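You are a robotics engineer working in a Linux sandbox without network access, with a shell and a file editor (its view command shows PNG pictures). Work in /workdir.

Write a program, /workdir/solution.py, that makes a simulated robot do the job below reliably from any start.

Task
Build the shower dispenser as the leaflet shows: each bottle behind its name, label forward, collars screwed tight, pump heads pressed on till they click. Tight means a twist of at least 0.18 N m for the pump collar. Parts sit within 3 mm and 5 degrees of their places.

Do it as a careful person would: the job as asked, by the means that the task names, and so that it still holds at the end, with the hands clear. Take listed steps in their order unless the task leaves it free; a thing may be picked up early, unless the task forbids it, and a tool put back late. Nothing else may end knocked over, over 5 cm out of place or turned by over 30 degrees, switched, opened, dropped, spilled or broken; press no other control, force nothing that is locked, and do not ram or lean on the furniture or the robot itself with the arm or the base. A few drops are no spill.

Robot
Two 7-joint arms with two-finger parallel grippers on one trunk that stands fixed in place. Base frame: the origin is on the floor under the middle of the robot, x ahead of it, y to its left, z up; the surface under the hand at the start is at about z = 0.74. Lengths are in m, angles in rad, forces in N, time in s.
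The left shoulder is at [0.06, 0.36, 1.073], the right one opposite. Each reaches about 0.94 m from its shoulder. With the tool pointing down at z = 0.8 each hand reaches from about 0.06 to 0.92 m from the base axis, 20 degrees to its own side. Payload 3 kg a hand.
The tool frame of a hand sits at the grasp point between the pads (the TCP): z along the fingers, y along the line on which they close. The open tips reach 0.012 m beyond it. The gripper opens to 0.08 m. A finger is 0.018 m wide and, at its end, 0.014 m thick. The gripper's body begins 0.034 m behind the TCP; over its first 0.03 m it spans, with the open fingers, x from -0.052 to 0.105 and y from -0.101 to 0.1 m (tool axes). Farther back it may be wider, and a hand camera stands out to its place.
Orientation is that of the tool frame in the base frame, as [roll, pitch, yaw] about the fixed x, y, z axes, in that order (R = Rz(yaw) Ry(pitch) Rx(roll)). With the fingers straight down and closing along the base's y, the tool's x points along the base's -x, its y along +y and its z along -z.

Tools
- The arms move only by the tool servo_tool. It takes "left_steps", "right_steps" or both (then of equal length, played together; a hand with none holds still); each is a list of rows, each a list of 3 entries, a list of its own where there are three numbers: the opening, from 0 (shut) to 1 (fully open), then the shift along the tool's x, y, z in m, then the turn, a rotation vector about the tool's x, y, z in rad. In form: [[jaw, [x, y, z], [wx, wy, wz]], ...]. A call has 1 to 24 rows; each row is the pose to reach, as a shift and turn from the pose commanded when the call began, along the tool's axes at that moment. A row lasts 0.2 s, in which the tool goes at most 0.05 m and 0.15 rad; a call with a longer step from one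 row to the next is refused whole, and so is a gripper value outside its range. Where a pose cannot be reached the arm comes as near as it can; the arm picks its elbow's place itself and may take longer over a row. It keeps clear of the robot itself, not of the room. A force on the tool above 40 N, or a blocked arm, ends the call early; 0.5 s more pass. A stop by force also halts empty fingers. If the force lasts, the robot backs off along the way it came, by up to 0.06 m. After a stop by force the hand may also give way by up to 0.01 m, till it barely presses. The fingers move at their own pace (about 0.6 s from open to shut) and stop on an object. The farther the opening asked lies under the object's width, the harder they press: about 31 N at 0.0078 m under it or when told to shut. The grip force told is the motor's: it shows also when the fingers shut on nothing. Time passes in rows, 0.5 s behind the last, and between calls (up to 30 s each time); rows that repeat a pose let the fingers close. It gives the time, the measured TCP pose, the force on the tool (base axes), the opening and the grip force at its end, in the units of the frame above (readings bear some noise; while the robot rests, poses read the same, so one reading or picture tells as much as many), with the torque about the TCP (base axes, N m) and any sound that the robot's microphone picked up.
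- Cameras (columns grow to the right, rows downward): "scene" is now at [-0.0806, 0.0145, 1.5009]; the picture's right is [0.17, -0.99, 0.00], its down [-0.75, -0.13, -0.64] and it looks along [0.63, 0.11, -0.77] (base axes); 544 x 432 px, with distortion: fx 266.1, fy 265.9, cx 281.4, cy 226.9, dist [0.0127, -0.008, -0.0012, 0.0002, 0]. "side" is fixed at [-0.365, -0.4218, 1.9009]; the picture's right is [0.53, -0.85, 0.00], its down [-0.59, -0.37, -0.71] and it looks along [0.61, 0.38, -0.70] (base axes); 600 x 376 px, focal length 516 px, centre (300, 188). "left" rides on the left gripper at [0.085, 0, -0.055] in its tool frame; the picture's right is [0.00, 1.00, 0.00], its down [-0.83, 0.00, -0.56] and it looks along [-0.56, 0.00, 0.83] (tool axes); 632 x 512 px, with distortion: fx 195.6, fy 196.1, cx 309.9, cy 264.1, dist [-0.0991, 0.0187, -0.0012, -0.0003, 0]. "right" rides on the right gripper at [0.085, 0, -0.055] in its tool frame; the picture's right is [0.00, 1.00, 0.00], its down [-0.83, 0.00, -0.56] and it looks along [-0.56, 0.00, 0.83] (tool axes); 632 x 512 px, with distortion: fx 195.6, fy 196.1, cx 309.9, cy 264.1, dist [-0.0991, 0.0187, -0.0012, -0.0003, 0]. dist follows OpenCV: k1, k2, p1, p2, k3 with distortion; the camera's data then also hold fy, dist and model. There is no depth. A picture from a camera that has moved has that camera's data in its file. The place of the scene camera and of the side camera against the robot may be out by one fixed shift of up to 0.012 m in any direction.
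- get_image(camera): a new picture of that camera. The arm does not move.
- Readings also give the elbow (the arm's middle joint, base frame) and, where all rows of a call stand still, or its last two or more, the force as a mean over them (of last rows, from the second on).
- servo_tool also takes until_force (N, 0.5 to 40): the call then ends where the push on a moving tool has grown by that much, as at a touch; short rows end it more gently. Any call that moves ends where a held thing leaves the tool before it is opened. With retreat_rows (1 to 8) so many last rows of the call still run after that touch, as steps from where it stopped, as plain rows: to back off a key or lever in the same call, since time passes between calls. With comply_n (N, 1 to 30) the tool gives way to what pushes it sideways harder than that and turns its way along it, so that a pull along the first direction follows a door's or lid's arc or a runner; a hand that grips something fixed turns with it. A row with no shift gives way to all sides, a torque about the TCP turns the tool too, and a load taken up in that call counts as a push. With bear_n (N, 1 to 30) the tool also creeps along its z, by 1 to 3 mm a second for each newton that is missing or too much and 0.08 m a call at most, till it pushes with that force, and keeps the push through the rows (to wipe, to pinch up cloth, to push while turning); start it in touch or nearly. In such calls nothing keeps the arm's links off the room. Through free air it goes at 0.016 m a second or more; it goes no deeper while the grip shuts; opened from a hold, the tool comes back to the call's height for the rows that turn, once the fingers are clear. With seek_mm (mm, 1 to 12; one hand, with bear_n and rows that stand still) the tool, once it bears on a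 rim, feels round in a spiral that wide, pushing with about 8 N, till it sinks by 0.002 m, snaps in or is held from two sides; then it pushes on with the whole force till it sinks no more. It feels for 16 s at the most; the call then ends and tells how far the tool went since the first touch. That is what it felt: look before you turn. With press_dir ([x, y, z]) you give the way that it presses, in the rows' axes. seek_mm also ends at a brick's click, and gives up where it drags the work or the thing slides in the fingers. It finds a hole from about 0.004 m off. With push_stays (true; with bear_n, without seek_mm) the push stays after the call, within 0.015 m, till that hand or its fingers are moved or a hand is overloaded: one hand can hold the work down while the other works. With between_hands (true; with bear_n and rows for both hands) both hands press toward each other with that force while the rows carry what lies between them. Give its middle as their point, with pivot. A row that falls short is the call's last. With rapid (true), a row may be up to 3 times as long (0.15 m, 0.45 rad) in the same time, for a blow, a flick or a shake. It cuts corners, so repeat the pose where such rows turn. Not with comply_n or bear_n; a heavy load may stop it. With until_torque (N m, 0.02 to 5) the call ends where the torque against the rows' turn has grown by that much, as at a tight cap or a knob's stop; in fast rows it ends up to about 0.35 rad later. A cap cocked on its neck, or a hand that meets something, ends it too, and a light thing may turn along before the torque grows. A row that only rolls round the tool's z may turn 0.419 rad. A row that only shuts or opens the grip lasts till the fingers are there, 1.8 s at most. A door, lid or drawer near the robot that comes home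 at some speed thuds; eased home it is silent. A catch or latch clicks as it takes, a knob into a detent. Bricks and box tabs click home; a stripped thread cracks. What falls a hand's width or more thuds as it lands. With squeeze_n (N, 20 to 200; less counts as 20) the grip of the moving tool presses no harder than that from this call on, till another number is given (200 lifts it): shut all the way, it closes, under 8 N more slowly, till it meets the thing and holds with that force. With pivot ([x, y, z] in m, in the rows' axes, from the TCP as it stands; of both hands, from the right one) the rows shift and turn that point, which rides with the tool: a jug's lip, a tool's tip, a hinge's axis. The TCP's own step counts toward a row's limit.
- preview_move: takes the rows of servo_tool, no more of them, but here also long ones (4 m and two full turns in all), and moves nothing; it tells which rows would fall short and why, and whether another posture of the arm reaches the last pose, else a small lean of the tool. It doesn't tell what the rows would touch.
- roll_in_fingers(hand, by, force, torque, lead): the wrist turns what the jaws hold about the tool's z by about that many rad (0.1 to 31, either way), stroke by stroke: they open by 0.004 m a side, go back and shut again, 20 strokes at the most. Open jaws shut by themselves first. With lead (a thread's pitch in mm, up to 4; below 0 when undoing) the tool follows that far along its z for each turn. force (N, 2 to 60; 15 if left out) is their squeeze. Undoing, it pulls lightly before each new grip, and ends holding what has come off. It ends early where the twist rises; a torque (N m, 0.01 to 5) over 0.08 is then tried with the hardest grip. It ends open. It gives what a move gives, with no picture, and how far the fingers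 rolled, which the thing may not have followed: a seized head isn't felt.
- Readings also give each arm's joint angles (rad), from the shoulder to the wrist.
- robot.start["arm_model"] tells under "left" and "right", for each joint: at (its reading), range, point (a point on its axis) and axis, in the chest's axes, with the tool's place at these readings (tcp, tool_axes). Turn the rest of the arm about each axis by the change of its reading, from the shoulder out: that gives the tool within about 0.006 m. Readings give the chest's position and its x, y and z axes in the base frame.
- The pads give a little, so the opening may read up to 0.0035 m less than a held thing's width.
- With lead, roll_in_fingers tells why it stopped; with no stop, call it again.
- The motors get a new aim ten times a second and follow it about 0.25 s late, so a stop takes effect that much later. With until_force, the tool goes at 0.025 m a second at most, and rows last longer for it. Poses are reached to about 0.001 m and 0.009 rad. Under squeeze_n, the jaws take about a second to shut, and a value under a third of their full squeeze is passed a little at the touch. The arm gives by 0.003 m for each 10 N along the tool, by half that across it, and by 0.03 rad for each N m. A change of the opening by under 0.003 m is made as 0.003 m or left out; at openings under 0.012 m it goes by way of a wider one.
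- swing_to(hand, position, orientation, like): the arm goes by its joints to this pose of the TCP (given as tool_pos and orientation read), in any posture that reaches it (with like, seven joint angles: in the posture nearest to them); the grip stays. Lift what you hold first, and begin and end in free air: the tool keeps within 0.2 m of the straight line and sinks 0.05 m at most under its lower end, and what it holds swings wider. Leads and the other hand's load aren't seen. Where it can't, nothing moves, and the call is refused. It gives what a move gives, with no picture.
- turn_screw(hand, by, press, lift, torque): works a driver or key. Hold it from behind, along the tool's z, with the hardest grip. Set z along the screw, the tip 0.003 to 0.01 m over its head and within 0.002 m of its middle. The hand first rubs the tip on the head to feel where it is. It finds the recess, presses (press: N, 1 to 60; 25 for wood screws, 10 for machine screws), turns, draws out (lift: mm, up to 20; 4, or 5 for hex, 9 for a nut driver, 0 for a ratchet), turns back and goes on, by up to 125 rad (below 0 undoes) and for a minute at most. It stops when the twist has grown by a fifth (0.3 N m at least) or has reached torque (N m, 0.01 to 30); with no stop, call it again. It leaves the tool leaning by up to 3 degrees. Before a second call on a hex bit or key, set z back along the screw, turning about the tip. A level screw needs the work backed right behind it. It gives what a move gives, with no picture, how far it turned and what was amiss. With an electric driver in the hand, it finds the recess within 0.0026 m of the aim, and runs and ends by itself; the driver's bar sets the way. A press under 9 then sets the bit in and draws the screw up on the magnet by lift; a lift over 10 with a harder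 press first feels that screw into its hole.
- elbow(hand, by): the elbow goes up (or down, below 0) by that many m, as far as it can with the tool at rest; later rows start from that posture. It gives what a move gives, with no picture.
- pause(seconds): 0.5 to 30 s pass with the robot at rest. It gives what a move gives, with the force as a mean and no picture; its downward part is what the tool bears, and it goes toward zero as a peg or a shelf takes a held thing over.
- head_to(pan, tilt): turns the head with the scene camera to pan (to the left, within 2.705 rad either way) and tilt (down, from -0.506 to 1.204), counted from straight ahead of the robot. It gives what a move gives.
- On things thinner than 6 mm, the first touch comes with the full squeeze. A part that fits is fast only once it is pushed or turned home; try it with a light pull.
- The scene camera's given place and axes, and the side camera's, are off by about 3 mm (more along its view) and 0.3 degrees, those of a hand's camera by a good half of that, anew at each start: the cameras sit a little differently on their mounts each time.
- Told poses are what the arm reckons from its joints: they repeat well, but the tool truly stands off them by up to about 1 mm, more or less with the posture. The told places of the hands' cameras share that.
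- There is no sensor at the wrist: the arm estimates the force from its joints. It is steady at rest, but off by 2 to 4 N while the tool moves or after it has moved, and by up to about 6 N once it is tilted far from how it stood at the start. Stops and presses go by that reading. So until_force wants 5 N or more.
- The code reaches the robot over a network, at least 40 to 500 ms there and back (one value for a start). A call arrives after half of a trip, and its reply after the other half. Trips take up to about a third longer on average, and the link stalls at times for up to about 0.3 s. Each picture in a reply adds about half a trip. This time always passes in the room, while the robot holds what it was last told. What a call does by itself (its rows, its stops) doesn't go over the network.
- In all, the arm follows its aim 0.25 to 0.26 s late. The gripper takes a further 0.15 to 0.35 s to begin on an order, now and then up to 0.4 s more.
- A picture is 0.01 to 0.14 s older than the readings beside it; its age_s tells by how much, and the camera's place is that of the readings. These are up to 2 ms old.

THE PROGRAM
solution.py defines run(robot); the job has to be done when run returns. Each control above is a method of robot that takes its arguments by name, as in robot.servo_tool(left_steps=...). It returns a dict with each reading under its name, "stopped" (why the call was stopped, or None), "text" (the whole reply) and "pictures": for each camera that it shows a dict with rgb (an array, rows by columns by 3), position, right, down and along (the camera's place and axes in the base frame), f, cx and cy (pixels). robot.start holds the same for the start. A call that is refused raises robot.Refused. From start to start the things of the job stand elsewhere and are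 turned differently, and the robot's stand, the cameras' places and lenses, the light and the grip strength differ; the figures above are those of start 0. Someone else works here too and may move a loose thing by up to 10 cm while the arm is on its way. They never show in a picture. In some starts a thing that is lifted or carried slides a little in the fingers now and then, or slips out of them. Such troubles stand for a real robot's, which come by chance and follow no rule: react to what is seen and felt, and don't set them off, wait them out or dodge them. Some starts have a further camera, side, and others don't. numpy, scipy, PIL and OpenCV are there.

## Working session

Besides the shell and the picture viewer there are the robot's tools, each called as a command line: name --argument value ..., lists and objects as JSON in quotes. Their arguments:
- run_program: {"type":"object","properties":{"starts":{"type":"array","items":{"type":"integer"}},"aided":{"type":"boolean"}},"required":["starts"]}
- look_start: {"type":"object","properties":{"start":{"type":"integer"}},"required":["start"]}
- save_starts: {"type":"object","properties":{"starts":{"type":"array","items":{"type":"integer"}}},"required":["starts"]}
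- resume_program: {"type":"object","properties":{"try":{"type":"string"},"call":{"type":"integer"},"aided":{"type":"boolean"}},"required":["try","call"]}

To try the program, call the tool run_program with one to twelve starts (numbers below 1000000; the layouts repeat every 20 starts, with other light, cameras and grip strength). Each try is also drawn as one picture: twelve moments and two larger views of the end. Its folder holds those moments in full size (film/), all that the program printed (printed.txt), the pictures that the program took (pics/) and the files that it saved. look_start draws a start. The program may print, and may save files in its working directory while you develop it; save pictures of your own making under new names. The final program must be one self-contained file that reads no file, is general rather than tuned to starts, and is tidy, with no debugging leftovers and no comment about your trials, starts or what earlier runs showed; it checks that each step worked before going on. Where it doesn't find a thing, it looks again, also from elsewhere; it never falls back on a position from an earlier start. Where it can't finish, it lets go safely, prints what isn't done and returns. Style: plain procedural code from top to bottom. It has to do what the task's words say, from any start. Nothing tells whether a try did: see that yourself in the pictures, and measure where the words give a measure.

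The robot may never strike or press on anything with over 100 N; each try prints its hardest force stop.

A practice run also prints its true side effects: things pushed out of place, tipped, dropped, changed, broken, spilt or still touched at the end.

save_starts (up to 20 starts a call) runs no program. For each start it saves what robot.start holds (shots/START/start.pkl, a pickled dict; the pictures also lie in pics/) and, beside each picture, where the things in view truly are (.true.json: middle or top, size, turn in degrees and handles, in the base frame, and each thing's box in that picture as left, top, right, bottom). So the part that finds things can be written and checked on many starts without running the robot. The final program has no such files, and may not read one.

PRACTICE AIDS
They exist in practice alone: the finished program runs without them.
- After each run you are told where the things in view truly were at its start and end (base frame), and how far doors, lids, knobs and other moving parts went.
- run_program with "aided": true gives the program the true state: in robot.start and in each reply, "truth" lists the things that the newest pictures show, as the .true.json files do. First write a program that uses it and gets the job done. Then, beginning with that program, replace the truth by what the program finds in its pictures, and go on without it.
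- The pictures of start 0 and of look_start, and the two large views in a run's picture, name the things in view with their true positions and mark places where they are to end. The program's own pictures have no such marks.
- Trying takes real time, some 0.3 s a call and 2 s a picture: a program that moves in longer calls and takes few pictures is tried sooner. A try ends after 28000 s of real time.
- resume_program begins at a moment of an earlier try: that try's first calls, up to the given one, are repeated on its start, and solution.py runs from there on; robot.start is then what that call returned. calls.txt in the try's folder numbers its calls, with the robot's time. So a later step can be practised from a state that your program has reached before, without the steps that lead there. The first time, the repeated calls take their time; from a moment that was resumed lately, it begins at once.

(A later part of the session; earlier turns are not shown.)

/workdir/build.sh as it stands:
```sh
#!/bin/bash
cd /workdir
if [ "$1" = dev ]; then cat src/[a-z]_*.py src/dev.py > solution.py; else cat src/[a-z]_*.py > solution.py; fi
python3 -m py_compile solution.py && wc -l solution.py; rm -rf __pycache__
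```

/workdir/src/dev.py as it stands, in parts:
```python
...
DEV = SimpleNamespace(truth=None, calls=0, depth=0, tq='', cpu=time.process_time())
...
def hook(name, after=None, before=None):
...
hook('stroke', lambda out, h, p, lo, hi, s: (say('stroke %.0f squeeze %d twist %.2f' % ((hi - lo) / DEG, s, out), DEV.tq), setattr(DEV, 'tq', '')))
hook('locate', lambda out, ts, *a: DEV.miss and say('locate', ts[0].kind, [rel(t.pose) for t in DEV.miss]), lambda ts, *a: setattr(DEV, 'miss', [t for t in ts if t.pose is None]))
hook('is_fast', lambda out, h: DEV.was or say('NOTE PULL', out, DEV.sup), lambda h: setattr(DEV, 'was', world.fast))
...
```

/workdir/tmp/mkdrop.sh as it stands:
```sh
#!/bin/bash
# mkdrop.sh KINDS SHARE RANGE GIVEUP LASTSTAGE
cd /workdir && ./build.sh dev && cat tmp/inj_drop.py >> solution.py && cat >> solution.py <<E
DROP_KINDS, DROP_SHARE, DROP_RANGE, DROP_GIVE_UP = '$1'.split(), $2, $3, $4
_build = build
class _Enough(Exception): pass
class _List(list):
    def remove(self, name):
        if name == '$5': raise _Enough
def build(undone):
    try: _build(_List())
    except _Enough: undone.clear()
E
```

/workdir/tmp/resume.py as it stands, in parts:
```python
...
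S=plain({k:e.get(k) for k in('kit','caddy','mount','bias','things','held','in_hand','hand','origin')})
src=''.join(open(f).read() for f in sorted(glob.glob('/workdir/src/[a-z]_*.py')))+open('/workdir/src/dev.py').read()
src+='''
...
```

```bash
cd /workdir && cat src/e_plan.py src/f_move.py
```

```text
# ---------------------------------------------------------------- reach, room and grasps

NO_WAY = SimpleNamespace(cost=np.inf)
# Grips that cost more than this are a last resort.
FAIR = 8.9


def shoulder(hand):
    return np.array([0.06, 0.36 * SIDE[hand], 1.073])


def bearing(hand, point):
    x, y, _ = point - shoulder(hand)
    return np.arctan2(y, x)


def easy_yaw(hand, point):
    """The hand's turn that leaves the last joint in the middle of its range."""
    return bearing(hand, point) - SIDE[hand] * 45 * DEG


def hand_pose(point, yaw, tilt=0.0):
    """Fingers down; at yaw 0 they close along y, with the camera on the robot's side."""
    return shift(*point) @ spin(z=yaw) @ spin(y=tilt) @ DOWN


def split(hand, T):
    """Position, yaw and lean of a tool pose, such that blending them keeps the wrist in its range."""
    axis = np.cross([0, 0, -1], T[:3, 2])
    lean = axis * np.arctan2(norm(axis), -T[2, 2]) / max(norm(axis), 1e-12)
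    easy = easy_yaw(hand, T[:3, 3])
    yaw = easy + wrap(yaw_of(spin(*-lean) @ T @ DOWN) - easy)
    return np.r_[T[:3, 3], yaw, apply(spin(z=-yaw), lean)[:2]]


def join(v):
    return shift(*v[:3]) @ spin(z=v[3]) @ spin(v[4], v[5]) @ DOWN


def wrist_of(T):
    return T[:3, 3] - 0.207 * T[:3, 2]


def stretch(hand, T):
    """The distance from the shoulder to the wrist's middle joint that a tool pose asks for."""
    d = wrist_of(T) - shoulder(hand)
    along = d @ T[:3, 2]
    return np.hypot(np.sqrt(d @ d - along * along) - 0.088, along)


def within_reach(hand, T):
    """The pose, drawn level toward the shoulder if it lies beyond the arm's reach."""
    while stretch(hand, T) > 0.709:
        T = shift(*apply(spin(z=bearing(hand, T[:3, 3])), np.array([-0.003, 0, 0]))) @ T
    return T


def parking_spot(side):
    return apply(world.kit, np.array([-0.15, 0.28 * side, 0.3]))


def arm_cost(hand, T, lift):
    """How awkward a tool pose, and the same pose lifted, is for the arm with its elbow up."""
    reach = max(stretch(hand, T), stretch(hand, shift(z=lift) @ T))
    heading = bearing(hand, wrist_of(T))
    out, _, up = apply(spin(z=-heading), wrist_of(T) - shoulder(hand))
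    forward, sideways, down = apply(spin(z=-heading), T[:3, 2])
    # A hand in line with the forearm can lean sideways only if the elbow swings far out.
    bend = (np.arctan2(out - 0.088, -up) - np.arctan2(forward, -down)
            - np.interp(stretch(hand, T), (0.3, 0.5, 0.7), (1.16, 0.92, 0.45)))
    roll = SIDE[hand] * (split(hand, T)[3] - heading)
    wound = abs(roll + 45 * DEG) + 0.7 * abs(sideways)
    # The elbow also swings outward as the wrist winds up; the arm has to stay over the work place.
    ahead = np.interp(out, (0.5, 0.8), (0.12, 0.29))
    elbow = 0.36 + ahead * SIDE[hand] * np.sin(heading) + max(0, 0.02 - 0.033 * roll) * np.cos(heading)
    room = SIDE[hand] * world.kit[1, 3] + 0.415
    if (reach > 0.707 or wound > 138 * DEG or bend < -0.2 or abs(sideways) > 0.1 + max(0, bend)
            or elbow > max(0.35, room + 0.03) or SIDE[hand] * wrist_of(T)[1] > room + 0.05
            or norm((wrist_of(T) - parking_spot(-SIDE[hand]))[:2]) < 0.19):
        return np.inf
    return (150 * max(0, reach - 0.69) + 4 * max(0, wound - 110 * DEG) + 50 * max(0, elbow - room)
            + 0.2 * abs(roll + 0.4) + abs(sideways))


def obstacles(thing):
    """All else as upright prisms: frame, half lengths, corner radius and top."""
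    prisms = []
    for is_round, T, half in blockers_for(thing) + placed([LEAFLET], world.kit):
        longest = T[:3, np.argmax(half * norm(T[:2, :3], axis=0))]
        frame = shift(*T[:3, 3]) @ spin(z=np.arctan2(longest[1], longest[0]))
        a, b, c = np.abs(frame[:3, :3].T @ T[:3, :3]) @ half
        radius = min(a, b) if is_round and abs(T[2, 2]) > 0.9 else 0
        prisms.append((frame, a - radius, b - radius, radius, T[2, 3] + c))
    return prisms


def clearance(P, prisms):
    """The least gap, up to 0.03 m, between points and prisms; a gap in height counts threefold."""
    least, low, centre = 0.03, P[:, 2].min(), P[:, :2].mean(0)
    for frame, a, b, radius, top in prisms:
        if top > low - least / 3 and np.hypot(*(frame[:2, 3] - centre)) < 0.2 + a + b:
            near = P[P[:, 2] < top + least / 3]
            x, y = np.abs((near[:, :2] - frame[:2, 3]) @ frame[:2, :2]).T
            aside = np.hypot(np.maximum(x - a, 0), np.maximum(y - b, 0)) - radius
            least = min(least, np.maximum(aside, 3 * (near[:, 2] - top)).min())
    return least


def pose_cost(hand, T, points, prisms, lift=0.0):
    """How awkward a tool pose is: endless where the arm can't take it or the hand has no room."""
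    upright = T[2, 2] < -np.cos(56 * DEG) and abs(T[2, 1]) < np.sin(14 * DEG)
    cost = arm_cost(hand, T, lift) if upright else np.inf
    if np.isinf(cost):
        return cost
    P = apply(T, points)
    gap, heights = clearance(P, prisms), P[:, 2] - ground(P, 0.003)
    if gap < 0.002 or heights.min() < 0.0008 or heights[:len(PALM)].min() < 0.004:
        return np.inf
    return cost + 400 * max(0, 0.012 - gap)


def ceiling(thing):
    """A height at which a foot or finger passes over everything else."""
    return max(prism[-1] for prism in obstacles(thing)[:-1]) + 0.015


@lru_cache(maxsize=None)
def hold_pose(spot, yaw, tilt):
    """The tool pose in a part's frame with the finger tips at a grip's spot; angles in degrees."""
    height = 0.007 * np.cos(tilt * DEG) + 0.009 * abs(np.sin(tilt * DEG))
    return spin(z=yaw * DEG) @ hand_pose(np.add(spot, (0, 0, height)), 0, tilt * DEG) @ shift(z=-0.005)


def has_fallen(thing):
    return bool(lean_of(thing.pose) > 30 * DEG)


def fouls_itself(kind, hold):
    """Whether the palm would meet the very part that the fingers hold."""
    P = apply(hold, PALM)
    return any((np.abs(apply(inv(middle), P)) < half + 0.002).all(1).any()
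               for _, middle, half in SHAPES[kind]['solids'])


def plan_grasp(thing, goal, alike, limit=np.inf):
    """The easiest way to take a part and set it down at goal, or at goal turned by one of alike.
    Where room is short the hand leans, or stands aside so that one finger draws the part in.
    A way that has been tried twice counts as harder."""
    prisms, top = obstacles(thing), ceiling(thing)
    grips = GRIPS[thing.kind] + BODY_GRIPS * (thing.kind == 'bottle' and has_fallen(thing))
    asides = (0, -0.01, 0.01, -0.018, 0.018) if thing.kind in ('collar', 'head') else (0,)
    hands = [h for h in HANDS if (inv(world.kit) @ thing.pose)[1, 3] * SIDE[h] > -0.1]
    leans = np.array([lean_of(thing.pose), lean_of(goal)]) / DEG
    drawbacks = [min(i, 1) + 8 * any(g.spot[:2]) for i, g in enumerate(grips)]
    options = sorted((norm(leans - abs(tilt)) / 14 + 200 * abs(aside) + drawbacks[i], hand, i, tilt, aside)
                     for hand, i, tilt, aside in product(hands, range(len(grips)), range(-125, 126, 5), asides)
                     if np.abs(leans - abs(tilt)).max() < 57 and (i or abs(tilt) <= 90))
    best = NO_WAY
    for base, hand, i, tilt, aside in options:
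        if base > min(best.cost - 0.5, limit):
            break
        spot, width, ways = grips[i].spot, grips[i].width, grips[i].ways
        if i and fouls_itself(thing.kind, hold_pose(spot, ways[0], tilt)):
            continue
        opening = width + (0.01 + 2 * abs(aside) if aside else grips[i].spare)
        wide, narrow = hand_points(opening), hand_points(width + 0.01)
        puts = {}
        for way in ways:
            take = hold_pose(spot, way, tilt) @ shift(y=aside)
            cost = base + pose_cost(hand, thing.pose @ take, wide, prisms, top - thing.pose[2, 3])
            cost += 3 * (sum(np.abs(take - earlier).max() < 0.2 for earlier in thing.tried) // 2)
            for turn in alike if cost < best.cost else ():
                yaw = (way + turn) % 360
                if yaw not in puts:
                    puts[yaw] = pose_cost(hand, goal @ hold_pose(spot, yaw, tilt), narrow, prisms, top - goal[2, 3])
                total = cost + puts[yaw] + 0.3 * abs(wrap(yaw_of(thing.pose) - yaw_of(goal) - turn * DEG))
                if total < best.cost:
                    best = SimpleNamespace(cost=total, hand=hand, take=take, width=width, opening=opening,
                                           across=spot[1], goal=goal @ spin(z=turn * DEG))
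    return best


def free_places(thing, rest, yaws):
    """Where on the board a part has room in the given rest, the places nearest to it first."""
    prisms, edges = obstacles(thing), SHAPES[thing.kind]['edges'][::3, :3]
    spots = apply(world.kit, grid(np.arange(-0.15, 0.1, 0.045), span(0.3, 0.05), [0]))
    for spot, yaw in product(sorted(spots, key=lambda p: norm(p - thing.pose[:3, 3])), yaws):
        place = shift(*spot) @ spin(z=yaw) @ rest
        P = apply(place, edges)
        if clearance(P, prisms) > 0.02 and ground(P).min() == world.kit[2, 3]:
            yield place


def onward_cost(thing, place, goal):
    """The cost of a part's next move from place: to goal or, for a lying bottle, onto its foot."""
    start, thing.pose = thing.pose, place
    if thing.kind == 'bottle' and has_fallen(thing):
        grasp = plan_grasp(thing, shift(*place[:2, 3], world.kit[2, 3]), ANY, FAIR)
    else:
        grasp = plan_grasp(thing, goal, KINDS[thing.kind].alike)
    thing.pose = start
    return grasp.cost


def plan_via(thing, places, goal, limit=np.inf):
    """The easiest among the first few ways to set a part down at one of places,
    from where it can go on toward goal, if that is given."""
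    ways = []
    for place in places:
        later = 0 if goal is None else onward_cost(thing, place, goal)
        grasp = NO_WAY if np.isinf(later) else plan_grasp(thing, place, KINDS[thing.kind].alike, limit)
        if grasp is not NO_WAY:
            grasp.cost += later
            ways.append(grasp)
        if len(ways) == 25:
            break
    return min(ways, key=lambda way: way.cost, default=NO_WAY)


def plan_relay(thing, goal):
    """A move to a free place from which a part can be taken on to goal; or, for one that has fallen
    over, to where it lies better."""
    if plan_grasp(thing, thing.pose, [0]) is NO_WAY:
        raise Trouble(f'there is no room to take the {thing.kind}')
    yaws = yaw_of(goal) + span(160 * DEG, 40 * DEG)
    if thing.kind in STORES:
        standing = [world.kit @ store for store in STORES[thing.kind] if not overlaps(thing, world.kit @ store)]
    else:
        standing = list(islice(free_places(thing, np.eye(4), [0] if thing.kind == 'collar' else yaws), 90))
    lying = []
    if has_fallen(thing) and thing.kind != 'bar':
        turn = 90 * round(np.arctan2(thing.pose[2, 1], -thing.pose[2, 0]) / (90 * DEG))
        lying = list(free_places(thing, toppled(thing.kind, turn, 90 if thing.kind == 'bottle' else 82.5), yaws))
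    for route in ((standing, goal, FAIR), (lying, goal, FAIR), (standing, goal), (lying, goal), (lying, None)):
        grasp = plan_via(thing, *route)
        if grasp is not NO_WAY:
            return grasp
    raise Trouble(f'there is no way to take the {thing.kind}')


def viewpoint(hand, point, yaw):
    """A tool pose in easy reach from which the camera looks down on a point of the board."""
    inward = shoulder(hand) + [0.4, -0.2 * SIDE[hand], 0] - point
    inward = np.r_[inward[:2] / norm(inward[:2]), 0]
    above = np.r_[point[:2], world.kit[2, 3] + 0.2]
    options = [(hand_pose(above + pull * inward, yaw + turn), 20 * pull + 2 * abs(turn))
               for pull in np.arange(0, 0.35, 0.03) for turn in span(60 * DEG, 20 * DEG)]
    points, prisms = hand_points(0.08), obstacles(None)
    return min(options, key=lambda option: option[1] + pose_cost(hand, option[0], points, prisms))[0]


def plan_strokes(collar):
    """The hand with the widest free arc round a collar, and that arc's ends."""
    point, prisms = np.r_[collar.pose[:2, 3], world.kit[2, 3] + 0.127], obstacles(collar)
    points, best = hand_points(0.042), (-np.inf,)
    for hand in HANDS:
        bonus = 0.5 * (hand == world.busy) - 100 * max(0, stretch(hand, hand_pose(point, 0)) - 0.69)
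        low = None
        for yaw in easy_yaw(hand, point) + span(120 * DEG, 5 * DEG):
            T = hand_pose(point, yaw)
            if np.isinf(pose_cost(hand, T, points, prisms, 0.05)) or clearance(apply(T, points), prisms) < 0.0035:
                low = None
                continue
            low = yaw if low is None else low
            if 30 * DEG < yaw - low < 202 * DEG:
                best = max(best, (yaw - low + bonus, hand, low, yaw))
    if len(best) == 1:
        raise Trouble('there is no room to turn a collar')
    return best[1:]


def plan_press(point):
    """The hand and the pose with which the shut fingers come straight down on a point most easily,
    the camera standing well to one side."""
    points, prisms = hand_points(0), obstacles(None)
    cost, hand, yaw = min((pose_cost(hand, hand_pose(point, yaw), points, prisms, 0.04) + 3 * abs(abs(yaw) - 1.2)
                           + 0.7 * (hand != world.busy), hand, yaw)
                          for hand in HANDS for yaw in span(90 * DEG, 10 * DEG))
    if np.isinf(cost):
        raise Trouble('a pump head is out of reach')
    return hand, hand_pose(point, yaw)


# ---------------------------------------------------------------- moving and looking

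def reading(hand, name):
    return world.reply[f'{hand}_{name}']


def tool_pose(hand):
    """The measured tool pose, with the correction from the hand's last picture."""
    T = shift(*reading(hand, 'tool_pos'))
    T[:3, :3] = Rotation.from_euler('xyz', reading(hand, 'orientation')).as_matrix()
    return world.correction[hand] @ T


def servo(hand, poses, opening=None, **options):
    """One call of rows; tells whether it ended at a touch that was asked for."""
    if opening is not None:
        world.opening[hand] = min(opening, 0.08)
    steps = [untwist(inv(world.aim[hand]) @ T) for T in poses]
    rows = [[float(world.opening[hand] / 0.08), d[:3].tolist(), d[3:].tolist()] for d in steps]
    world.reply = world.robot.servo_tool(**{f'{hand}_steps': rows}, **options)
    world.fast |= any(sound in str(world.reply.get('heard')) for sound in ('snap', 'click'))
    stopped = world.reply['stopped']
    short = any('out of reach' in name for name in world.reply)
    world.aim[hand] = tool_pose(hand) if stopped or short else poses[-1]
    if stopped and 'asked' not in stopped:
        raise Trouble(stopped)
    miss = untwist(inv(world.aim[hand]) @ poses[-1])
    if not stopped and (norm(miss[:3]) > 0.008 or norm(miss[3:]) > 0.06):
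        raise Trouble('the arm does not reach')
    return bool(stopped)


def move(hand, T, opening=None, step=0.045, **options):
    """Goes straight to T in rows of at most step; tells whether a touch ended it."""
    while True:
        start = split(hand, world.aim[hand])
        d = split(hand, T) - start
        turn = 0.4 if np.abs(d[[0, 1, 2, 4, 5]]).max() < 1e-6 else min(0.14, 4.5 * step + 0.01)
        n = int(max(norm(d[:3]) / step, (abs(d[3]) + norm(d[4:])) / turn)) + 1
        touched = servo(hand, [join(start + d * (i + 1) / n) for i in range(min(n, 24))], opening, **options)
        if touched or n <= 24:
            return touched


def rise(hand, by, step=0.045):
    move(hand, shift(z=by) @ world.aim[hand], step=step)


def set_jaws(hand, opening, **options):
    servo(hand, [world.aim[hand]], opening, **options)


def wait(seconds):
    world.reply = world.robot.pause(seconds=seconds)


def keep_elbow_up(hand):
    """Brings back an elbow that has swung to the side, where it could meet the walls."""
    heading = bearing(hand, wrist_of(world.aim[hand]))
    if abs(apply(spin(z=-heading), reading(hand, 'elbow') - shoulder(hand))[1]) > 0.06:
        world.reply = world.robot.elbow(hand=hand, by=0.2)


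def travel(hand, T, opening=None):
    """Goes up, over everything on the board, and down to T; more slowly with a part in hand,
    and in short legs where the hand changes its lean."""
    points = hand_points(0.08)
    if world.held:
        points = np.vstack([points, apply(world.in_hand, SHAPES[world.held.kind]['edges'][:, :3])])
    hang = max(-(points @ pose[2, :3]).min() for pose in (world.aim[hand], T))
    height = max(ceiling(world.held) + hang, T[2, 3])
    lift, cruise = (0.016, 0.03) if world.held else (0.045, 0.045)
    if world.aim[hand][2, 3] < height - 0.002:
        move(hand, within_reach(hand, shift(z=height - world.aim[hand][2, 3]) @ world.aim[hand]), step=lift)
    start, end = split(hand, world.aim[hand]), split(hand, shift(z=height - T[2, 3]) @ T)
    for waypoint in np.linspace(start, end, 2 + int(norm((end - start)[4:]) / (20 * DEG)))[1:]:
        move(hand, within_reach(hand, join(waypoint)), opening, cruise)
        keep_elbow_up(hand)
    if norm((world.aim[hand] - T)[:3, 3]) > 0.0005:
        move(hand, within_reach(hand, T), step=cruise)


def park(hand):
    travel(hand, hand_pose(parking_spot(SIDE[hand]), yaw_of(world.kit)))


def use(hand):
    """Only one hand is over the work at a time."""
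    if world.busy not in (None, hand):
        park(world.busy)
    world.busy = hand


def snapshot(hand):
    """A picture from the hand at rest, placed by the arm's readings."""
    wait(0.7)
    picture = world.robot.get_image(camera=hand)['pictures'][hand]
    world.aim[hand] = tool_pose(hand)
    world.mount.setdefault(hand, inv(world.aim[hand]) @ camera_pose(picture))
    return make_view(picture, hand, world.aim[hand], reading(hand, 'opening'))


def look(hand):
    """A picture placed by the kit in it, which also corrects the hand's own place."""
    world.correction[hand] = world.bias[hand]
    view = snapshot(hand)
    if world.held:
        world.held.pose = view['tool'] @ world.in_hand
    world.correction[hand] = align(view) @ world.bias[hand]
    world.aim[hand] = view['tool']
    if world.held:
        world.held.pose = view['tool'] @ world.in_hand
    return view


def look_at_caddy(hand):
    """A picture from over the caddy, and how the caddy has shifted since it was last seen."""
    for _ in range(2):
        view = look(hand)
        change = follow_caddy(view)
        if change is not None:
            return view, change
        rise(hand, 0.04, 0.016)
    raise Trouble('the caddy is not to be seen')


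def views_from(hand, places, take=look):
    """Pictures from over each (point, yaw)."""
    use(hand)
    views = []
    for point, yaw in places:
        travel(hand, viewpoint(hand, point, yaw), 0.08)
        views.append(take(hand))
    return views
```

```bash
cd /workdir && cat src/g_steps.py
```

```text
# ---------------------------------------------------------------- finding everything

def overview(hand):
    """Places from which a hand sees its half of the board from two sides."""
    return [(apply(world.kit, np.array([x, y * SIDE[hand], 0])), yaw_of(world.kit) + yaw * SIDE[hand] * DEG)
            for x, y, yaw in ((-0.08, 0.05, 0), (-0.03, 0.23, 0), (0, 0.23, -90))]


def find_work_place():
    """Finds the kit and calibrates both cameras on it; gives the pictures taken for that."""
    for x in (None, 0.4, 0.55):
        for hand in HANDS if x else ():
            move(hand, hand_pose((x, 0.22 * SIDE[hand], 1.08), 0))
        world.kit = world.caddy = find_kit([snapshot(hand) for hand in HANDS])
        if world.kit is not None:
            break
    else:
        raise Trouble('the kit is not to be seen')
    park('left')
    views = []
    for hand, kit_sigma in (('right', 0.005), ('left', 0.001)):
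        own = views_from(hand, overview(hand), snapshot)
        kit = calibrate(hand, own, kit_sigma)
        if not views:
            world.kit = world.caddy = kit
        world.bias[hand] = world.kit @ inv(kit)
        views += own
    for view in views:
        view['tool'] = world.bias[view['hand']] @ view['tool']
        align(view)
    return views


def survey():
    """Finds all parts; gives the bottle for each slot, by the colours of bottles and name plates."""
    views = find_work_place()
    for kind in KINDS:
        locate(of_kind(kind), views, apply(world.kit, np.array([-0.03, 0, 0])), 0.38)
    find_missing()
    plates = [apply(world.caddy, grid([-0.0312], y + span(0.024, 0.002), np.arange(0.009, 0.022, 0.002)))
              for y in SLOTS]
    order = np.argsort([redness(plate, views, solids_of(world.things)) for plate in plates])
    for bottle in of_kind('bottle'):
        bottle.hue = bottle_hue(bottle.pose, views, blockers_for(bottle))
    return dict(zip(order, sorted(of_kind('bottle'), key=lambda t: t.hue)))


def lose(thing, point):
    thing.pose, thing.last_seen = None, point.copy()


def drop_stale(views, point):
    """Forgets the places of the loose parts round a point that the pictures show to be empty."""
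    for thing in world.things:
        if thing.pose is not None and thing.slot is None and norm((thing.pose[:3, 3] - point)[:2]) < 0.2:
            _, support, shown = fit_resting(thing, thing.pose, views)
            if support < 0.25 and shown > 0.8:
                lose(thing, thing.pose[:3, 3])


def look_round(thing):
    """Looks for a part round the place where it was last seen."""
    point = thing.last_seen
    side = (inv(world.kit) @ shift(*point))[1, 3]
    hand = world.busy if abs(side) < 0.1 else 'left' if side > 0 else 'right'
    views = views_from(hand, [(point, easy_yaw(hand, point) + SIDE[hand] * turn * DEG) for turn in (50, -40)])
    drop_stale(views, point)
    if thing.seat is not None and norm((thing.seat[:3, 3] - point)[:2]) < 0.03:
        thing.pose, support = fit_seated(thing, thing.seat, views)
        if support < SURE or not is_near(thing, thing.seat, 0.025):
            thing.pose = None
    locate([thing], views, point, 0.17, thorough=True)


def find_missing():
    """Looks for parts that are not where they were: round their last place, then everywhere."""
    for thing in world.things:
        if thing.pose is None and thing.last_seen is not None:
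            look_round(thing)
    for far_side in (False, True):
        if all(t.pose is not None for t in world.things):
            return
        views = []
        for hand in sorted(HANDS, key=lambda h: h != world.busy):
            places = overview(hand)
            if far_side:
                places = [(point + [0.09, 0, 0], yaw - SIDE[hand] * 60 * DEG) for point, yaw in places]
            views += views_from(hand, places)
        for kind in KINDS:
            locate(of_kind(kind), views, world.kit[:3, 3], 0.55)
    for thing in world.things:
        if thing.pose is None:
            raise Trouble(f'a {thing.kind} is not to be found')


def check_loose_parts(view, thing):
    """Follows the part to be taken, and makes sure that it and those round it are still there."""
    start = thing.pose
    thing.pose, support, _ = fit_any_turn(thing, start, [view])
    if support < 0.38:
        lose(thing, start[:3, 3])
    drop_stale([view], start[:3, 3])
    if any(t.pose is None for t in world.things):
        raise Trouble('a part has been moved')
    if thing.kind == 'bottle':
        read_label(thing, view)
    change = untwist(inv(start) @ thing.pose)
    if norm(change[:3]) > 0.004 or norm(change[3:]) > 8 * DEG:
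        raise Trouble(f'the {thing.kind} is not quite where it was')


def make_sure_of_label(bottle):
    """Looks squarely at the broad faces of a standing bottle till it is clear which has the label."""
    hand = 'left' if (inv(world.kit) @ bottle.pose)[1, 3] > -0.1 else 'right'
    easy = easy_yaw(hand, bottle.pose[:3, 3])
    for yaw in sorted(yaw_of(bottle.pose) + np.array([0, np.pi]), key=lambda yaw: abs(wrap(yaw - easy))):
        if bottle.label_weight < 0.5:
            point = bottle.pose[:3, 3] - 0.07 * np.array([np.cos(yaw), np.sin(yaw), 0])
            read_label(bottle, views_from(hand, [(point, yaw)])[0])


# ---------------------------------------------------------------- taking and setting down

def holds(hand):
    return reading(hand, 'grip_force') > 5 and -0.005 < reading(hand, 'opening') - world.width < 0.003


def pick(thing, grasp):
    hand = grasp.hand
    use(hand)
    travel(hand, shift(z=0.05) @ thing.pose @ grasp.take, grasp.opening)
    above = look(hand)
    check_loose_parts(above, thing)
    if move(hand, thing.pose @ grasp.take, until_force=8):
        if world.aim[hand][2, 3] - (thing.pose @ grasp.take)[2, 3] > 0.002:
            raise Trouble(f'the hand met something on its way to the {thing.kind}')
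    view = snapshot(hand)
    pose, _, _ = fit_resting(thing, thing.pose, [above, view], height=0.0005)
    if fit_resting(thing, pose, [view], FINE[-1:])[1] < 0.28 or norm((pose - thing.pose)[:3, 3]) > 0.004:
        raise Trouble(f'the {thing.kind} is not between the fingers')
    world.width = grasp.width
    set_jaws(hand, 0, squeeze_n=200)
    if not holds(hand):
        raise Trouble(f'the fingers did not close on the {thing.kind}')
    # The fingers draw the part to their middle.
    aside = (inv(view['tool']) @ grip_frame(view['tool'], pose))[1, 3] + grasp.across
    world.held, world.in_hand = thing, shift(y=-aside) @ inv(view['tool']) @ pose
    world.origin = thing.pose = view['tool'] @ world.in_hand
    world.fast = False


def seat_over(base, goal, view):
    """The goal, moved over the top of the part underneath as the picture shows that."""
    shape = shape_of(base)
    top = shift(z=shape['edges'][:, 2].max())
    pose, support, _ = fit(shape, base.pose, [view], blockers_for(base), base.pose @ top,
                           [0.001, 0.001, 0.0001, 0.006, 0.006, 0.01])
    if support > 0.3:
        base.pose = pose
    return shift(*(base.pose @ top - goal)[:2, 3]) @ goal


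def line_up(thing, hand, goal, base, height):
    """Brings the held part over its goal and measures both; gives the goal as seen."""
    for _ in range(3):
        move(hand, shift(z=height) @ goal @ inv(world.in_hand), step=0.02)
        if not holds(hand):
            raise Trouble(f'the {thing.kind} has left the fingers')
        view, shifted = look_at_caddy(hand) if thing.seat is not None else (look(hand), np.eye(4))
        if norm((shifted @ goal - goal)[:3, 3]) > 0.01:
            raise Trouble('the caddy has been moved')
        goal = shifted @ goal
        thing.pose = fit_held(thing, view)
        change = untwist(inv(view['tool'] @ world.in_hand) @ thing.pose)
        world.in_hand = inv(view['tool']) @ thing.pose
        if base:
            goal = seat_over(base, goal, view)
        if norm(change[:3]) < 0.002 and norm(change[3:]) < 3 * DEG:
            break
    return goal


def press_down(hand, depth):
    """A firm, slow push straight down."""
    move(hand, shift(z=-depth) @ world.aim[hand], step=0.001, until_force=28)


def is_fast(hand):
    """Whether the held head is on its stem: it has clicked, or the collar under it follows a short pull."""
    if not world.fast:
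        start = world.aim[hand]
        collar = min(of_kind('collar'), key=lambda t: norm((t.pose - start)[:2, 3]))
        rise(hand, 0.008, 0.003)
        pose, _ = fit_seated(collar, collar.pose, [snapshot(hand)])
        world.fast = pose[2, 3] - collar.pose[2, 3] > 0.003
        move(hand, start, step=0.003)
    return world.fast


def clicks_on(hand, went_in):
    """Presses the held head home, unless it stands on the stem's rim; tells whether it has taken hold."""
    if not (went_in or is_fast(hand)):
        return False
    press_down(hand, 0.02)
    return is_fast(hand)


def lower(thing, hand, goal, base):
    """Carries the held part to its goal and lets it down till it rests there.
    Where it catches on a rim, it tries again a little to each side."""
    kind = KINDS[thing.kind]
    high = max(kind.above, ceiling(thing) - goal[2, 3])
    travel(hand, shift(z=high) @ goal @ inv(world.in_hand))
    if high > kind.above + 0.005:
        goal = line_up(thing, hand, goal, base, high)
    for aside in 0.0012 * np.array([(0, 0), (-1, 0), (1, 0), (0, -1), (0, 1)]):
        goal = line_up(thing, hand, goal, base, kind.above)
        seated = shift(*world.aim[hand][:2, :2] @ aside) @ goal @ inv(world.in_hand)
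        move(hand, shift(z=kind.above - 0.002) @ seated)
        move(hand, shift(z=-0.004) @ seated, until_force=8)
        went_in = world.aim[hand][2, 3] - seated[2, 3] < kind.slack
        if thing.kind == 'head' and base:
            went_in = clicks_on(hand, went_in)
        if went_in:
            return goal
        rise(hand, seated[2, 3] + kind.above - world.aim[hand][2, 3], 0.016)
    raise Trouble(f'the {thing.kind} does not go in')


def let_go(hand):
    thing = world.held
    thing.pose = tool_pose(hand) @ world.in_hand
    set_jaws(hand, world.width + 0.01)
    world.held = None
    rise(hand, 0.05, 0.025)


def see_at(thing, seat, view):
    """Measures a part that should now rest at seat or a little over it."""
    thing.pose, support = fit_seated(thing, seat, [view])
    if support < 0.36:
        lose(thing, seat[:3, 3])
        raise Trouble(f'the {thing.kind} is not where it was put')
    if thing.kind == 'bottle':
        read_label(thing, view)
    if thing.kind == 'head':
        thing.pose = fit_any_turn(thing, thing.pose, [view])[0]


def seat_of(kind, slot):
    return world.caddy @ shift(0, SLOTS[slot], KINDS[kind].seat)


def is_near(thing, goal, height):
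    d = thing.pose[:3, 3] - goal[:3, 3]
    return norm(d[:2]) < 0.0035 and -0.007 < d[2] < height


def faces(thing, goal):
    turned = min(abs(wrap(yaw_of(thing.pose) - yaw_of(goal) - turn * DEG)) for turn in KINDS[thing.kind].alike)
    return turned < 3.5 * DEG and lean_of(thing.pose) < 4 * DEG


def free_hand():
    """Puts back what is still held, unless it is a head on its stem, and opens the fingers."""
    hand, thing = world.busy, world.held
    wait(1.0)
    world.aim[hand] = tool_pose(hand)
    if thing and holds(hand):
        back = (thing.seat if world.fast and thing.seat is not None else world.origin) @ inv(world.in_hand)
        if norm((world.aim[hand] - back)[:2, 3]) > 0.01:
            travel(hand, shift(z=KINDS[thing.kind].above) @ back)
        drop = max(0, (world.aim[hand] - back)[2, 3] + 0.002)
        move(hand, shift(z=-drop) @ world.aim[hand], until_force=8)
        let_go(hand)
    elif thing:
        world.held = None
        lose(thing, world.aim[hand][:3, 3])
    if world.opening[hand] == 0:
        set_jaws(hand, reading(hand, 'opening') + 0.01)


def regain():
    """After trouble: frees the hand, looks for what is missing, and checks the caddy's place."""
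    for tries_left in (2, 1, 0):
        try:
            free_hand()
            find_missing()
            travel(world.busy, viewpoint(world.busy, world.caddy[:3, 3], yaw_of(world.caddy)))
            look_at_caddy(world.busy)
            return
        except Trouble:
            if not tries_left:
                raise


def persist(step, *arguments):
    """Repeats a step till it tells that it is done, clearing up after any trouble."""
    reason = 'a part does not come to sit in its place'
    for _ in range(18):
        try:
            if step(*arguments):
                return
        except Trouble as error:
            reason = str(error)
            regain()
    raise Trouble(reason)


def bring(thing, slot, base):
    """Takes a part to its seat, or to a place from which it can be taken there."""
    thing.seat = seat_of(thing.kind, slot)
    fallen = thing.kind == 'bottle' and has_fallen(thing)
    if thing.kind == 'bottle' and not fallen:
        make_sure_of_label(thing)
    grasp = NO_WAY if fallen else plan_grasp(thing, thing.seat, KINDS[thing.kind].alike)
    if grasp is NO_WAY:
        grasp, thing.seat, base = plan_relay(thing, thing.seat), None, None
    thing.tried.append(grasp.take)
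    pick(thing, grasp)
    goal = lower(thing, grasp.hand, grasp.goal, base)
    let_go(grasp.hand)
    see_at(thing, goal, look(grasp.hand))


def install(thing, slot, base=None):
    """One try at putting a part in its place; tells whether it sits there."""
    def sits():
        seat = seat_of(thing.kind, slot)
        return is_near(thing, seat, 0.002) and faces(thing, seat)

    if thing.kind == 'head':
        if not is_near(thing, seat_of('head', slot), 0.012):
            bring(thing, slot, base)
        elif not faces(thing, world.caddy):
            turn_spout(thing)
        if is_near(thing, seat_of('head', slot), 0.012):
            press_home(thing)
    elif not sits():
        bring(thing, slot, base)
    if sits():
        thing.slot = slot
    return thing.slot is not None


def turn_spout(head):
    """Turns a head on its stem till the spout points to the front."""
    turn = spin(z=wrap(yaw_of(world.caddy) - yaw_of(head.pose)))
    grasp = plan_grasp(head, head.pose @ turn, [0])
    if grasp is NO_WAY:
        raise Trouble('there is no way to turn a pump head')
    pick(head, grasp)
    move(grasp.hand, head.pose @ turn @ inv(world.in_hand), step=0.01)
    let_go(grasp.hand)


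def press_home(head):
    """Presses on a head's top with the shut fingers, which seats it fully and sets it straight.
    Then looks at it from the side, where its spout stands out against the bar."""
    hand, touch = plan_press(head.pose[:3, 3] + [0, 0, 0.034])
    use(hand)
    travel(hand, touch, 0)
    press_down(hand, 0.024)
    move(hand, shift(z=0.02) @ touch)
    set_jaws(hand, 0.06)
    see_at(head, shift(*head.pose[:3, 3]) @ spin(z=yaw_of(world.caddy)), look(hand))


# ---------------------------------------------------------------- screwing

def stroke(hand, point, low, high, squeeze):
    """One turn of the collar to the right, ended gently; gives the twist that it then holds against."""
    move(hand, hand_pose(point, high), 0.042)
    set_jaws(hand, 0, squeeze_n=squeeze)
    if not 0.029 < reading(hand, 'opening') < 0.037:
        raise Trouble('the fingers did not close on the collar')
    unloaded = reading(hand, 'wrist_torque')[2]
    sink = 0.0005 + PITCH * (high - low) / (2 * np.pi)
    move(hand, hand_pose(point - [0, 0, sink], low + 7 * DEG), until_torque=0.28)
    for _ in range(4):
        servo(hand, [world.aim[hand] @ spin(z=turn * DEG) for turn in (3.5, 7)])
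        loaded = reading(hand, 'wrist_torque')[2]
        if loaded - unloaded > 0.3 or split(hand, world.aim[hand])[3] < low + 7 * DEG:
            break
    set_jaws(hand, 0.042, squeeze_n=200)
    return loaded - reading(hand, 'wrist_torque')[2]


def screw(collar):
    """Turns a collar down till two strokes in a row show well over the twist that is asked;
    tells whether it is then down on its neck."""
    hand, low, high = plan_strokes(collar)
    use(hand)
    height = world.kit[2, 3] + 0.13
    travel(hand, hand_pose((*collar.pose[:2, 3], height + 0.045), high), 0.046)
    view, _ = look_at_caddy(hand)
    see_at(collar, collar.pose, view)
    point = np.r_[collar.pose[:2, 3], height]
    move(hand, hand_pose(point + [0, 0, 0.035], high), step=0.02)
    if move(hand, hand_pose(point, high), until_force=8) and world.aim[hand][2, 3] > height + 0.002:
        raise Trouble('the hand met something on its way to the collar')
    twists = [0, 0]
    while min(twists[-2:]) < 0.22 or sum(twists[-2:]) < 0.6:
        if (len(twists) - 6) * (high - low) > 1000 * DEG:
            raise Trouble('a collar does not get tight')
        twists.append(stroke(hand, point, low, high, 25 + 2 * sum(0.13 < t < 0.3 for t in twists)))
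    rise(hand, 0.045)
    view, _ = look_at_caddy(hand)
    seat = shift(*collar.pose[:2, 3], world.kit[2, 3] + SCREWED_SEAT)
    see_at(collar, seat, view)
    return is_near(collar, seat, 0.002)


# ---------------------------------------------------------------- the job

def in_slot(kind, slot):
    return next(t for t in of_kind(kind) if t.slot == slot)


def urgency(bottle):
    """A bottle that has dropped on or beside the caddy goes first; one that lies elsewhere waits for more room."""
    x, y, _ = apply(inv(world.caddy) @ bottle.pose, np.array([0, 0, 0.055]))
    if abs(x) < 0.11 and abs(y) < 0.13 and plan_grasp(bottle, bottle.pose, [0]) is not NO_WAY:
        return 1
    return -has_fallen(bottle)


def install_bottles(bottles):
    """One try with the next bottle; tells whether all are in."""
    slot = max((slot for slot in range(3) if bottles[slot].slot is None), key=lambda s: urgency(bottles[s]))
    install(bottles[slot], slot)
    return all(bottle.slot is not None for bottle in bottles.values())


def install_any(kind, slot, under):
    """One try with the loose part of a kind that is at the slot already, or is the easiest to bring."""
    seat = seat_of(kind, slot)
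    thing = min((t for t in of_kind(kind) if t.slot is None),
                key=lambda t: -1 if is_near(t, seat, 0.03) else plan_grasp(t, seat, KINDS[kind].alike).cost)
    return install(thing, slot, in_slot(under, slot))


def build(undone):
    persist(install_bottles, survey())
    undone.remove('bottles')
    persist(install, of_kind('bar')[0], 1)
    undone.remove('locking bar')
    for slot in (2, 1, 0):
        persist(install_any, 'pump', slot, 'bottle')
    undone.remove('pumps')
    for slot in (2, 1, 0):
        persist(install_any, 'collar', slot, 'pump')
        persist(screw, in_slot('collar', slot))
    undone.remove('collars')
    for slot in (2, 1, 0):
        persist(install_any, 'head', slot, 'pump')
    undone.remove('pump heads')


def stand_clear():
    """Takes the working hand away from the work, empty."""
    if world.busy:
        free_hand()
        park(world.busy)


def run(robot):
    kinds = ['bar'] + ['bottle', 'pump', 'collar', 'head'] * 3
    vars(world).update(robot=robot, reply=robot.start, kit=None, busy=None, held=None, fast=False, mount={}, bias={})
    world.things = [SimpleNamespace(kind=kind, pose=None, last_seen=None, seat=None, slot=None, hue=None,
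                                    label_weight=0.0, tried=[]) for kind in kinds]
    world.correction = {hand: np.eye(4) for hand in HANDS}
    world.opening = {hand: 0.08 for hand in HANDS}
    world.aim = {hand: tool_pose(hand) for hand in HANDS}
    undone = ['bottles', 'locking bar', 'pumps', 'collars', 'pump heads']
    try:
        build(undone)
    except (Trouble, robot.Refused) as error:
        print(f'Stopped: {error}. Not done: {", ".join(undone)}.')
    try:
        stand_clear()
    except (Trouble, robot.Refused) as error:
        print(f'The hand is not clear of the work: {error}.')
    if not undone:
        print('The dispenser is built.')
```

```bash
cd /workdir && python3 - <<'E'
s=open('src/dev.py').read()
s=s.replace("hook('locate', lambda out, ts, *a: DEV.miss","hook('locate', lambda out, ts, *a, **k: DEV.miss").replace("lambda ts, *a: setattr(DEV, 'miss'","lambda ts, *a, **k: setattr(DEV, 'miss'")
open('src/dev.py','w').write(s)
E
grep -n "hook('locate'" src/dev.py; cat tmp/t40.py; ls runs | tail -12; (time timeout 550 python3 tmp/t40.py '040_*') 2>&1 | tail -30
```

```text
115:hook('locate', lambda out, ts, *a, **k: DEV.miss and say('locate', ts[0].kind, [rel(t.pose) for t in DEV.miss]), lambda ts, *a, **k: setattr(DEV, 'miss', [t for t in ts if t.pose is None]))
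"""t40.py PATTERN [out]: replays every look_round of these runs"""
from h import *
ims=[];names=[]
for d in sorted(sum([glob.glob('/workdir/runs/'+p) for p in sys.argv[1].split(',')],[])):
    run=d.split('/')[-1]; L=load(run); P=[e for e in L if 'pic' in e]
    R=[e for e in P if e['tag'].startswith('look_round') or e['tag'].startswith('_look_round')]
    for a,b in list(zip(R[::2],R[1::2]))[-1 if 'last' in sys.argv else 0:]:
        views=[restore(a),restore(b)]
        miss=[t for t in world.things if t.pose is None]
        if not miss: continue
        th=miss[0]; point=th.last_seen; t0=time.time()
        import h; h.views_from=lambda *a: views
        look_round(th)
        tr=[(np.round(1000*apply(inv(world.kit),np.array(e['centre']))),e['yaw'],e['tilt']) for e in b['truth'] or () if NAME[th.kind] in e['name']]
        known=[apply(inv(world.kit)@t.pose,SHAPES[t.kind]['edges'][:,:3].mean(0))*1000 for t in of_kind(th.kind) if t is not th and t.pose is not None]
        tr=[x for x in tr if all(norm((x[0]-k)[:2])>12 for k in known)]
        if th.pose is None: print(run,a['n'],th.kind,'NOT FOUND','%.0fs'%(time.time()-t0),tr)
        else:
            T=inv(world.kit)@th.pose; E=apply(T,np.vstack([rims(s,.002) for s in SHAPES[th.kind]['solids']])[:,:3])
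            _,s,sh=fit_resting(th,th.pose,views)
            print(run,a['n'],th.kind,np.round((E.min(0)+E.max(0))*500),'yaw %.0f lean %.0f sup %.2f shown %.2f lab %.1f %.0fs'%(yaw_of(T)/DEG,lean_of(T)/DEG,s,sh,th.label_weight,time.time()-t0),tr)
        for v in views:
            c=apply(world.kit,tr[0][0]/1000) if tr else point
            u=pixels(v,apply(inv(camera_of(v)),c)); u=np.clip(u,90,[632-90,512-90]).astype(int)
            Es=[shown_edges(shape_of(th),th.pose,v,blockers_for(th))] if th.pose is not None else [np.zeros((1,6))]
            ims.append(draw(v,Es,crop=np.r_[u-90,u+90],scale=1.6)); names.append(run[-3:]+' %d'%a['n'])
        sys.stdout.flush()
mont(ims,4 if len(ims)<=16 else 6,'/workdir/tmp/'+(sys.argv[2] if len(sys.argv)>2 else 'm')+'.png')
039_start326
039_start328
039_start329
039_start330
039_start331
039_start333
040_start325
040_start326
040_start328
040_start329
040_start331
040_start333
040_start325 46 bottle [159. 131.  16.] yaw 27 lean 81 sup 0.30 shown 1.79 lab 1.6 84s [(array([161., 111.,  15.]), 155.0, 90)]
040_start326 40 bottle [-54. -91.  41.] yaw 178 lean 115 sup 0.66 shown 2.34 lab 1.3 50s [(array([-58., -96.,  37.]), -70.0, 116)]
040_start328 41 bottle [-35. 195.  18.] yaw -16 lean 90 sup 0.70 shown 2.11 lab 0.9 7s [(array([-37., 191.,  19.]), -62.0, 90)]
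040_start329 43 bottle [137.  29.  19.] yaw 96 lean 89 sup 0.55 shown 1.96 lab 0.0 90s [(array([135.,  31.,  24.]), 8.0, 90)]
040_start331 65 bottle [-57.  67.  41.] yaw -179 lean 116 sup 0.61 shown 1.82 lab 1.4 49s [(array([-58.,  67.,  39.]), -91.0, 117)]
040_start333 41 bottle [  78. -101.   23.] yaw 92 lean 96 sup 0.44 shown 1.87 lab 0.7 95s [(array([ 78., -93.,  34.]), 156.0, 96)]

real	6m16.242s
user	6m15.734s
sys	0m0.129s
```

View /workdir/tmp/m.png

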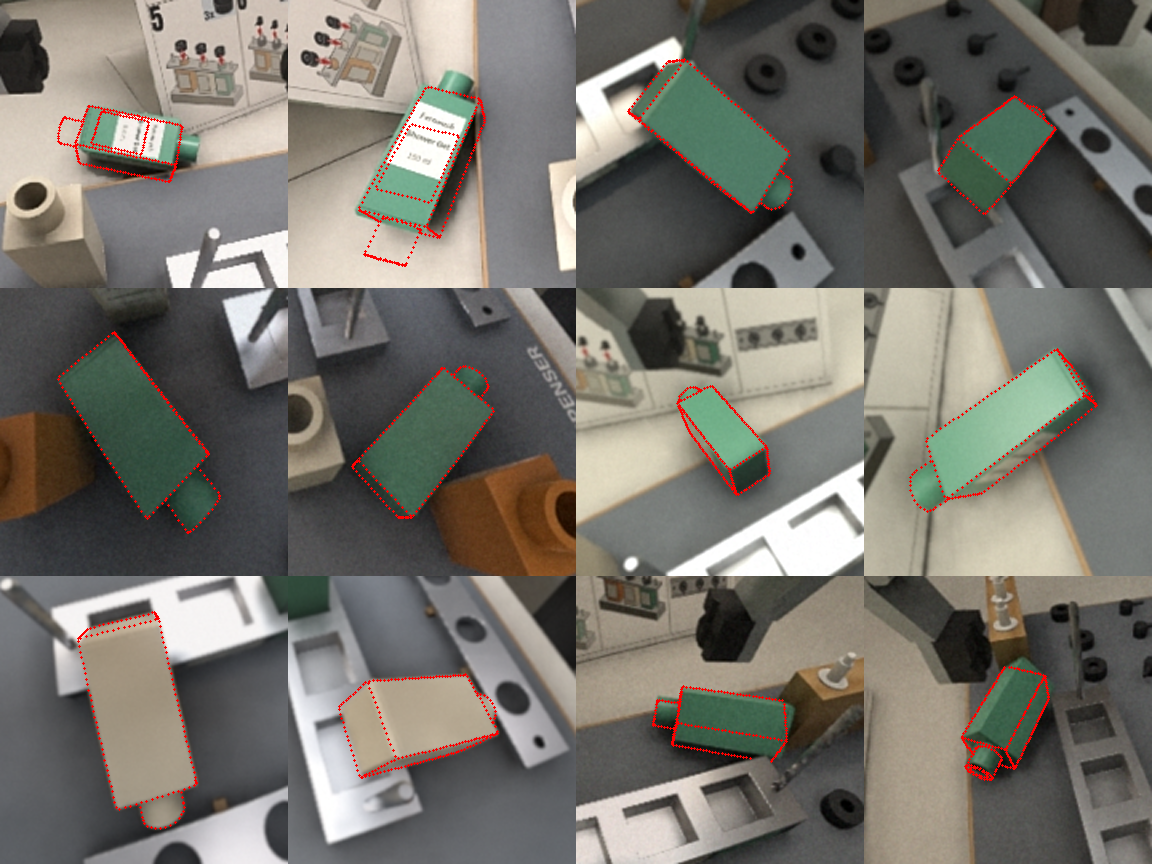

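```bash
cd /workdir && tmp/mkdrop.sh 'bottle bar' 0.55 '(0.15, 0.95)' 1 'locking bar' && tail -12 solution.py && python3 -m py_compile solution.py; rm -rf __pycache__
```

```text
1790 solution.py
        DROP.failed = getattr(DROP, 'failed', 0) + 1
        if DROP.failed >= DROP_GIVE_UP:
            raise RuntimeError('not found')
DROP_KINDS, DROP_SHARE, DROP_RANGE, DROP_GIVE_UP = 'bottle bar'.split(), 0.55, (0.15, 0.95), 1
_build = build
class _Enough(Exception): pass
class _List(list):
    def remove(self, name):
        if name == 'locking bar': raise _Enough
def build(undone):
    try: _build(_List())
    except _Enough: undone.clear()
```

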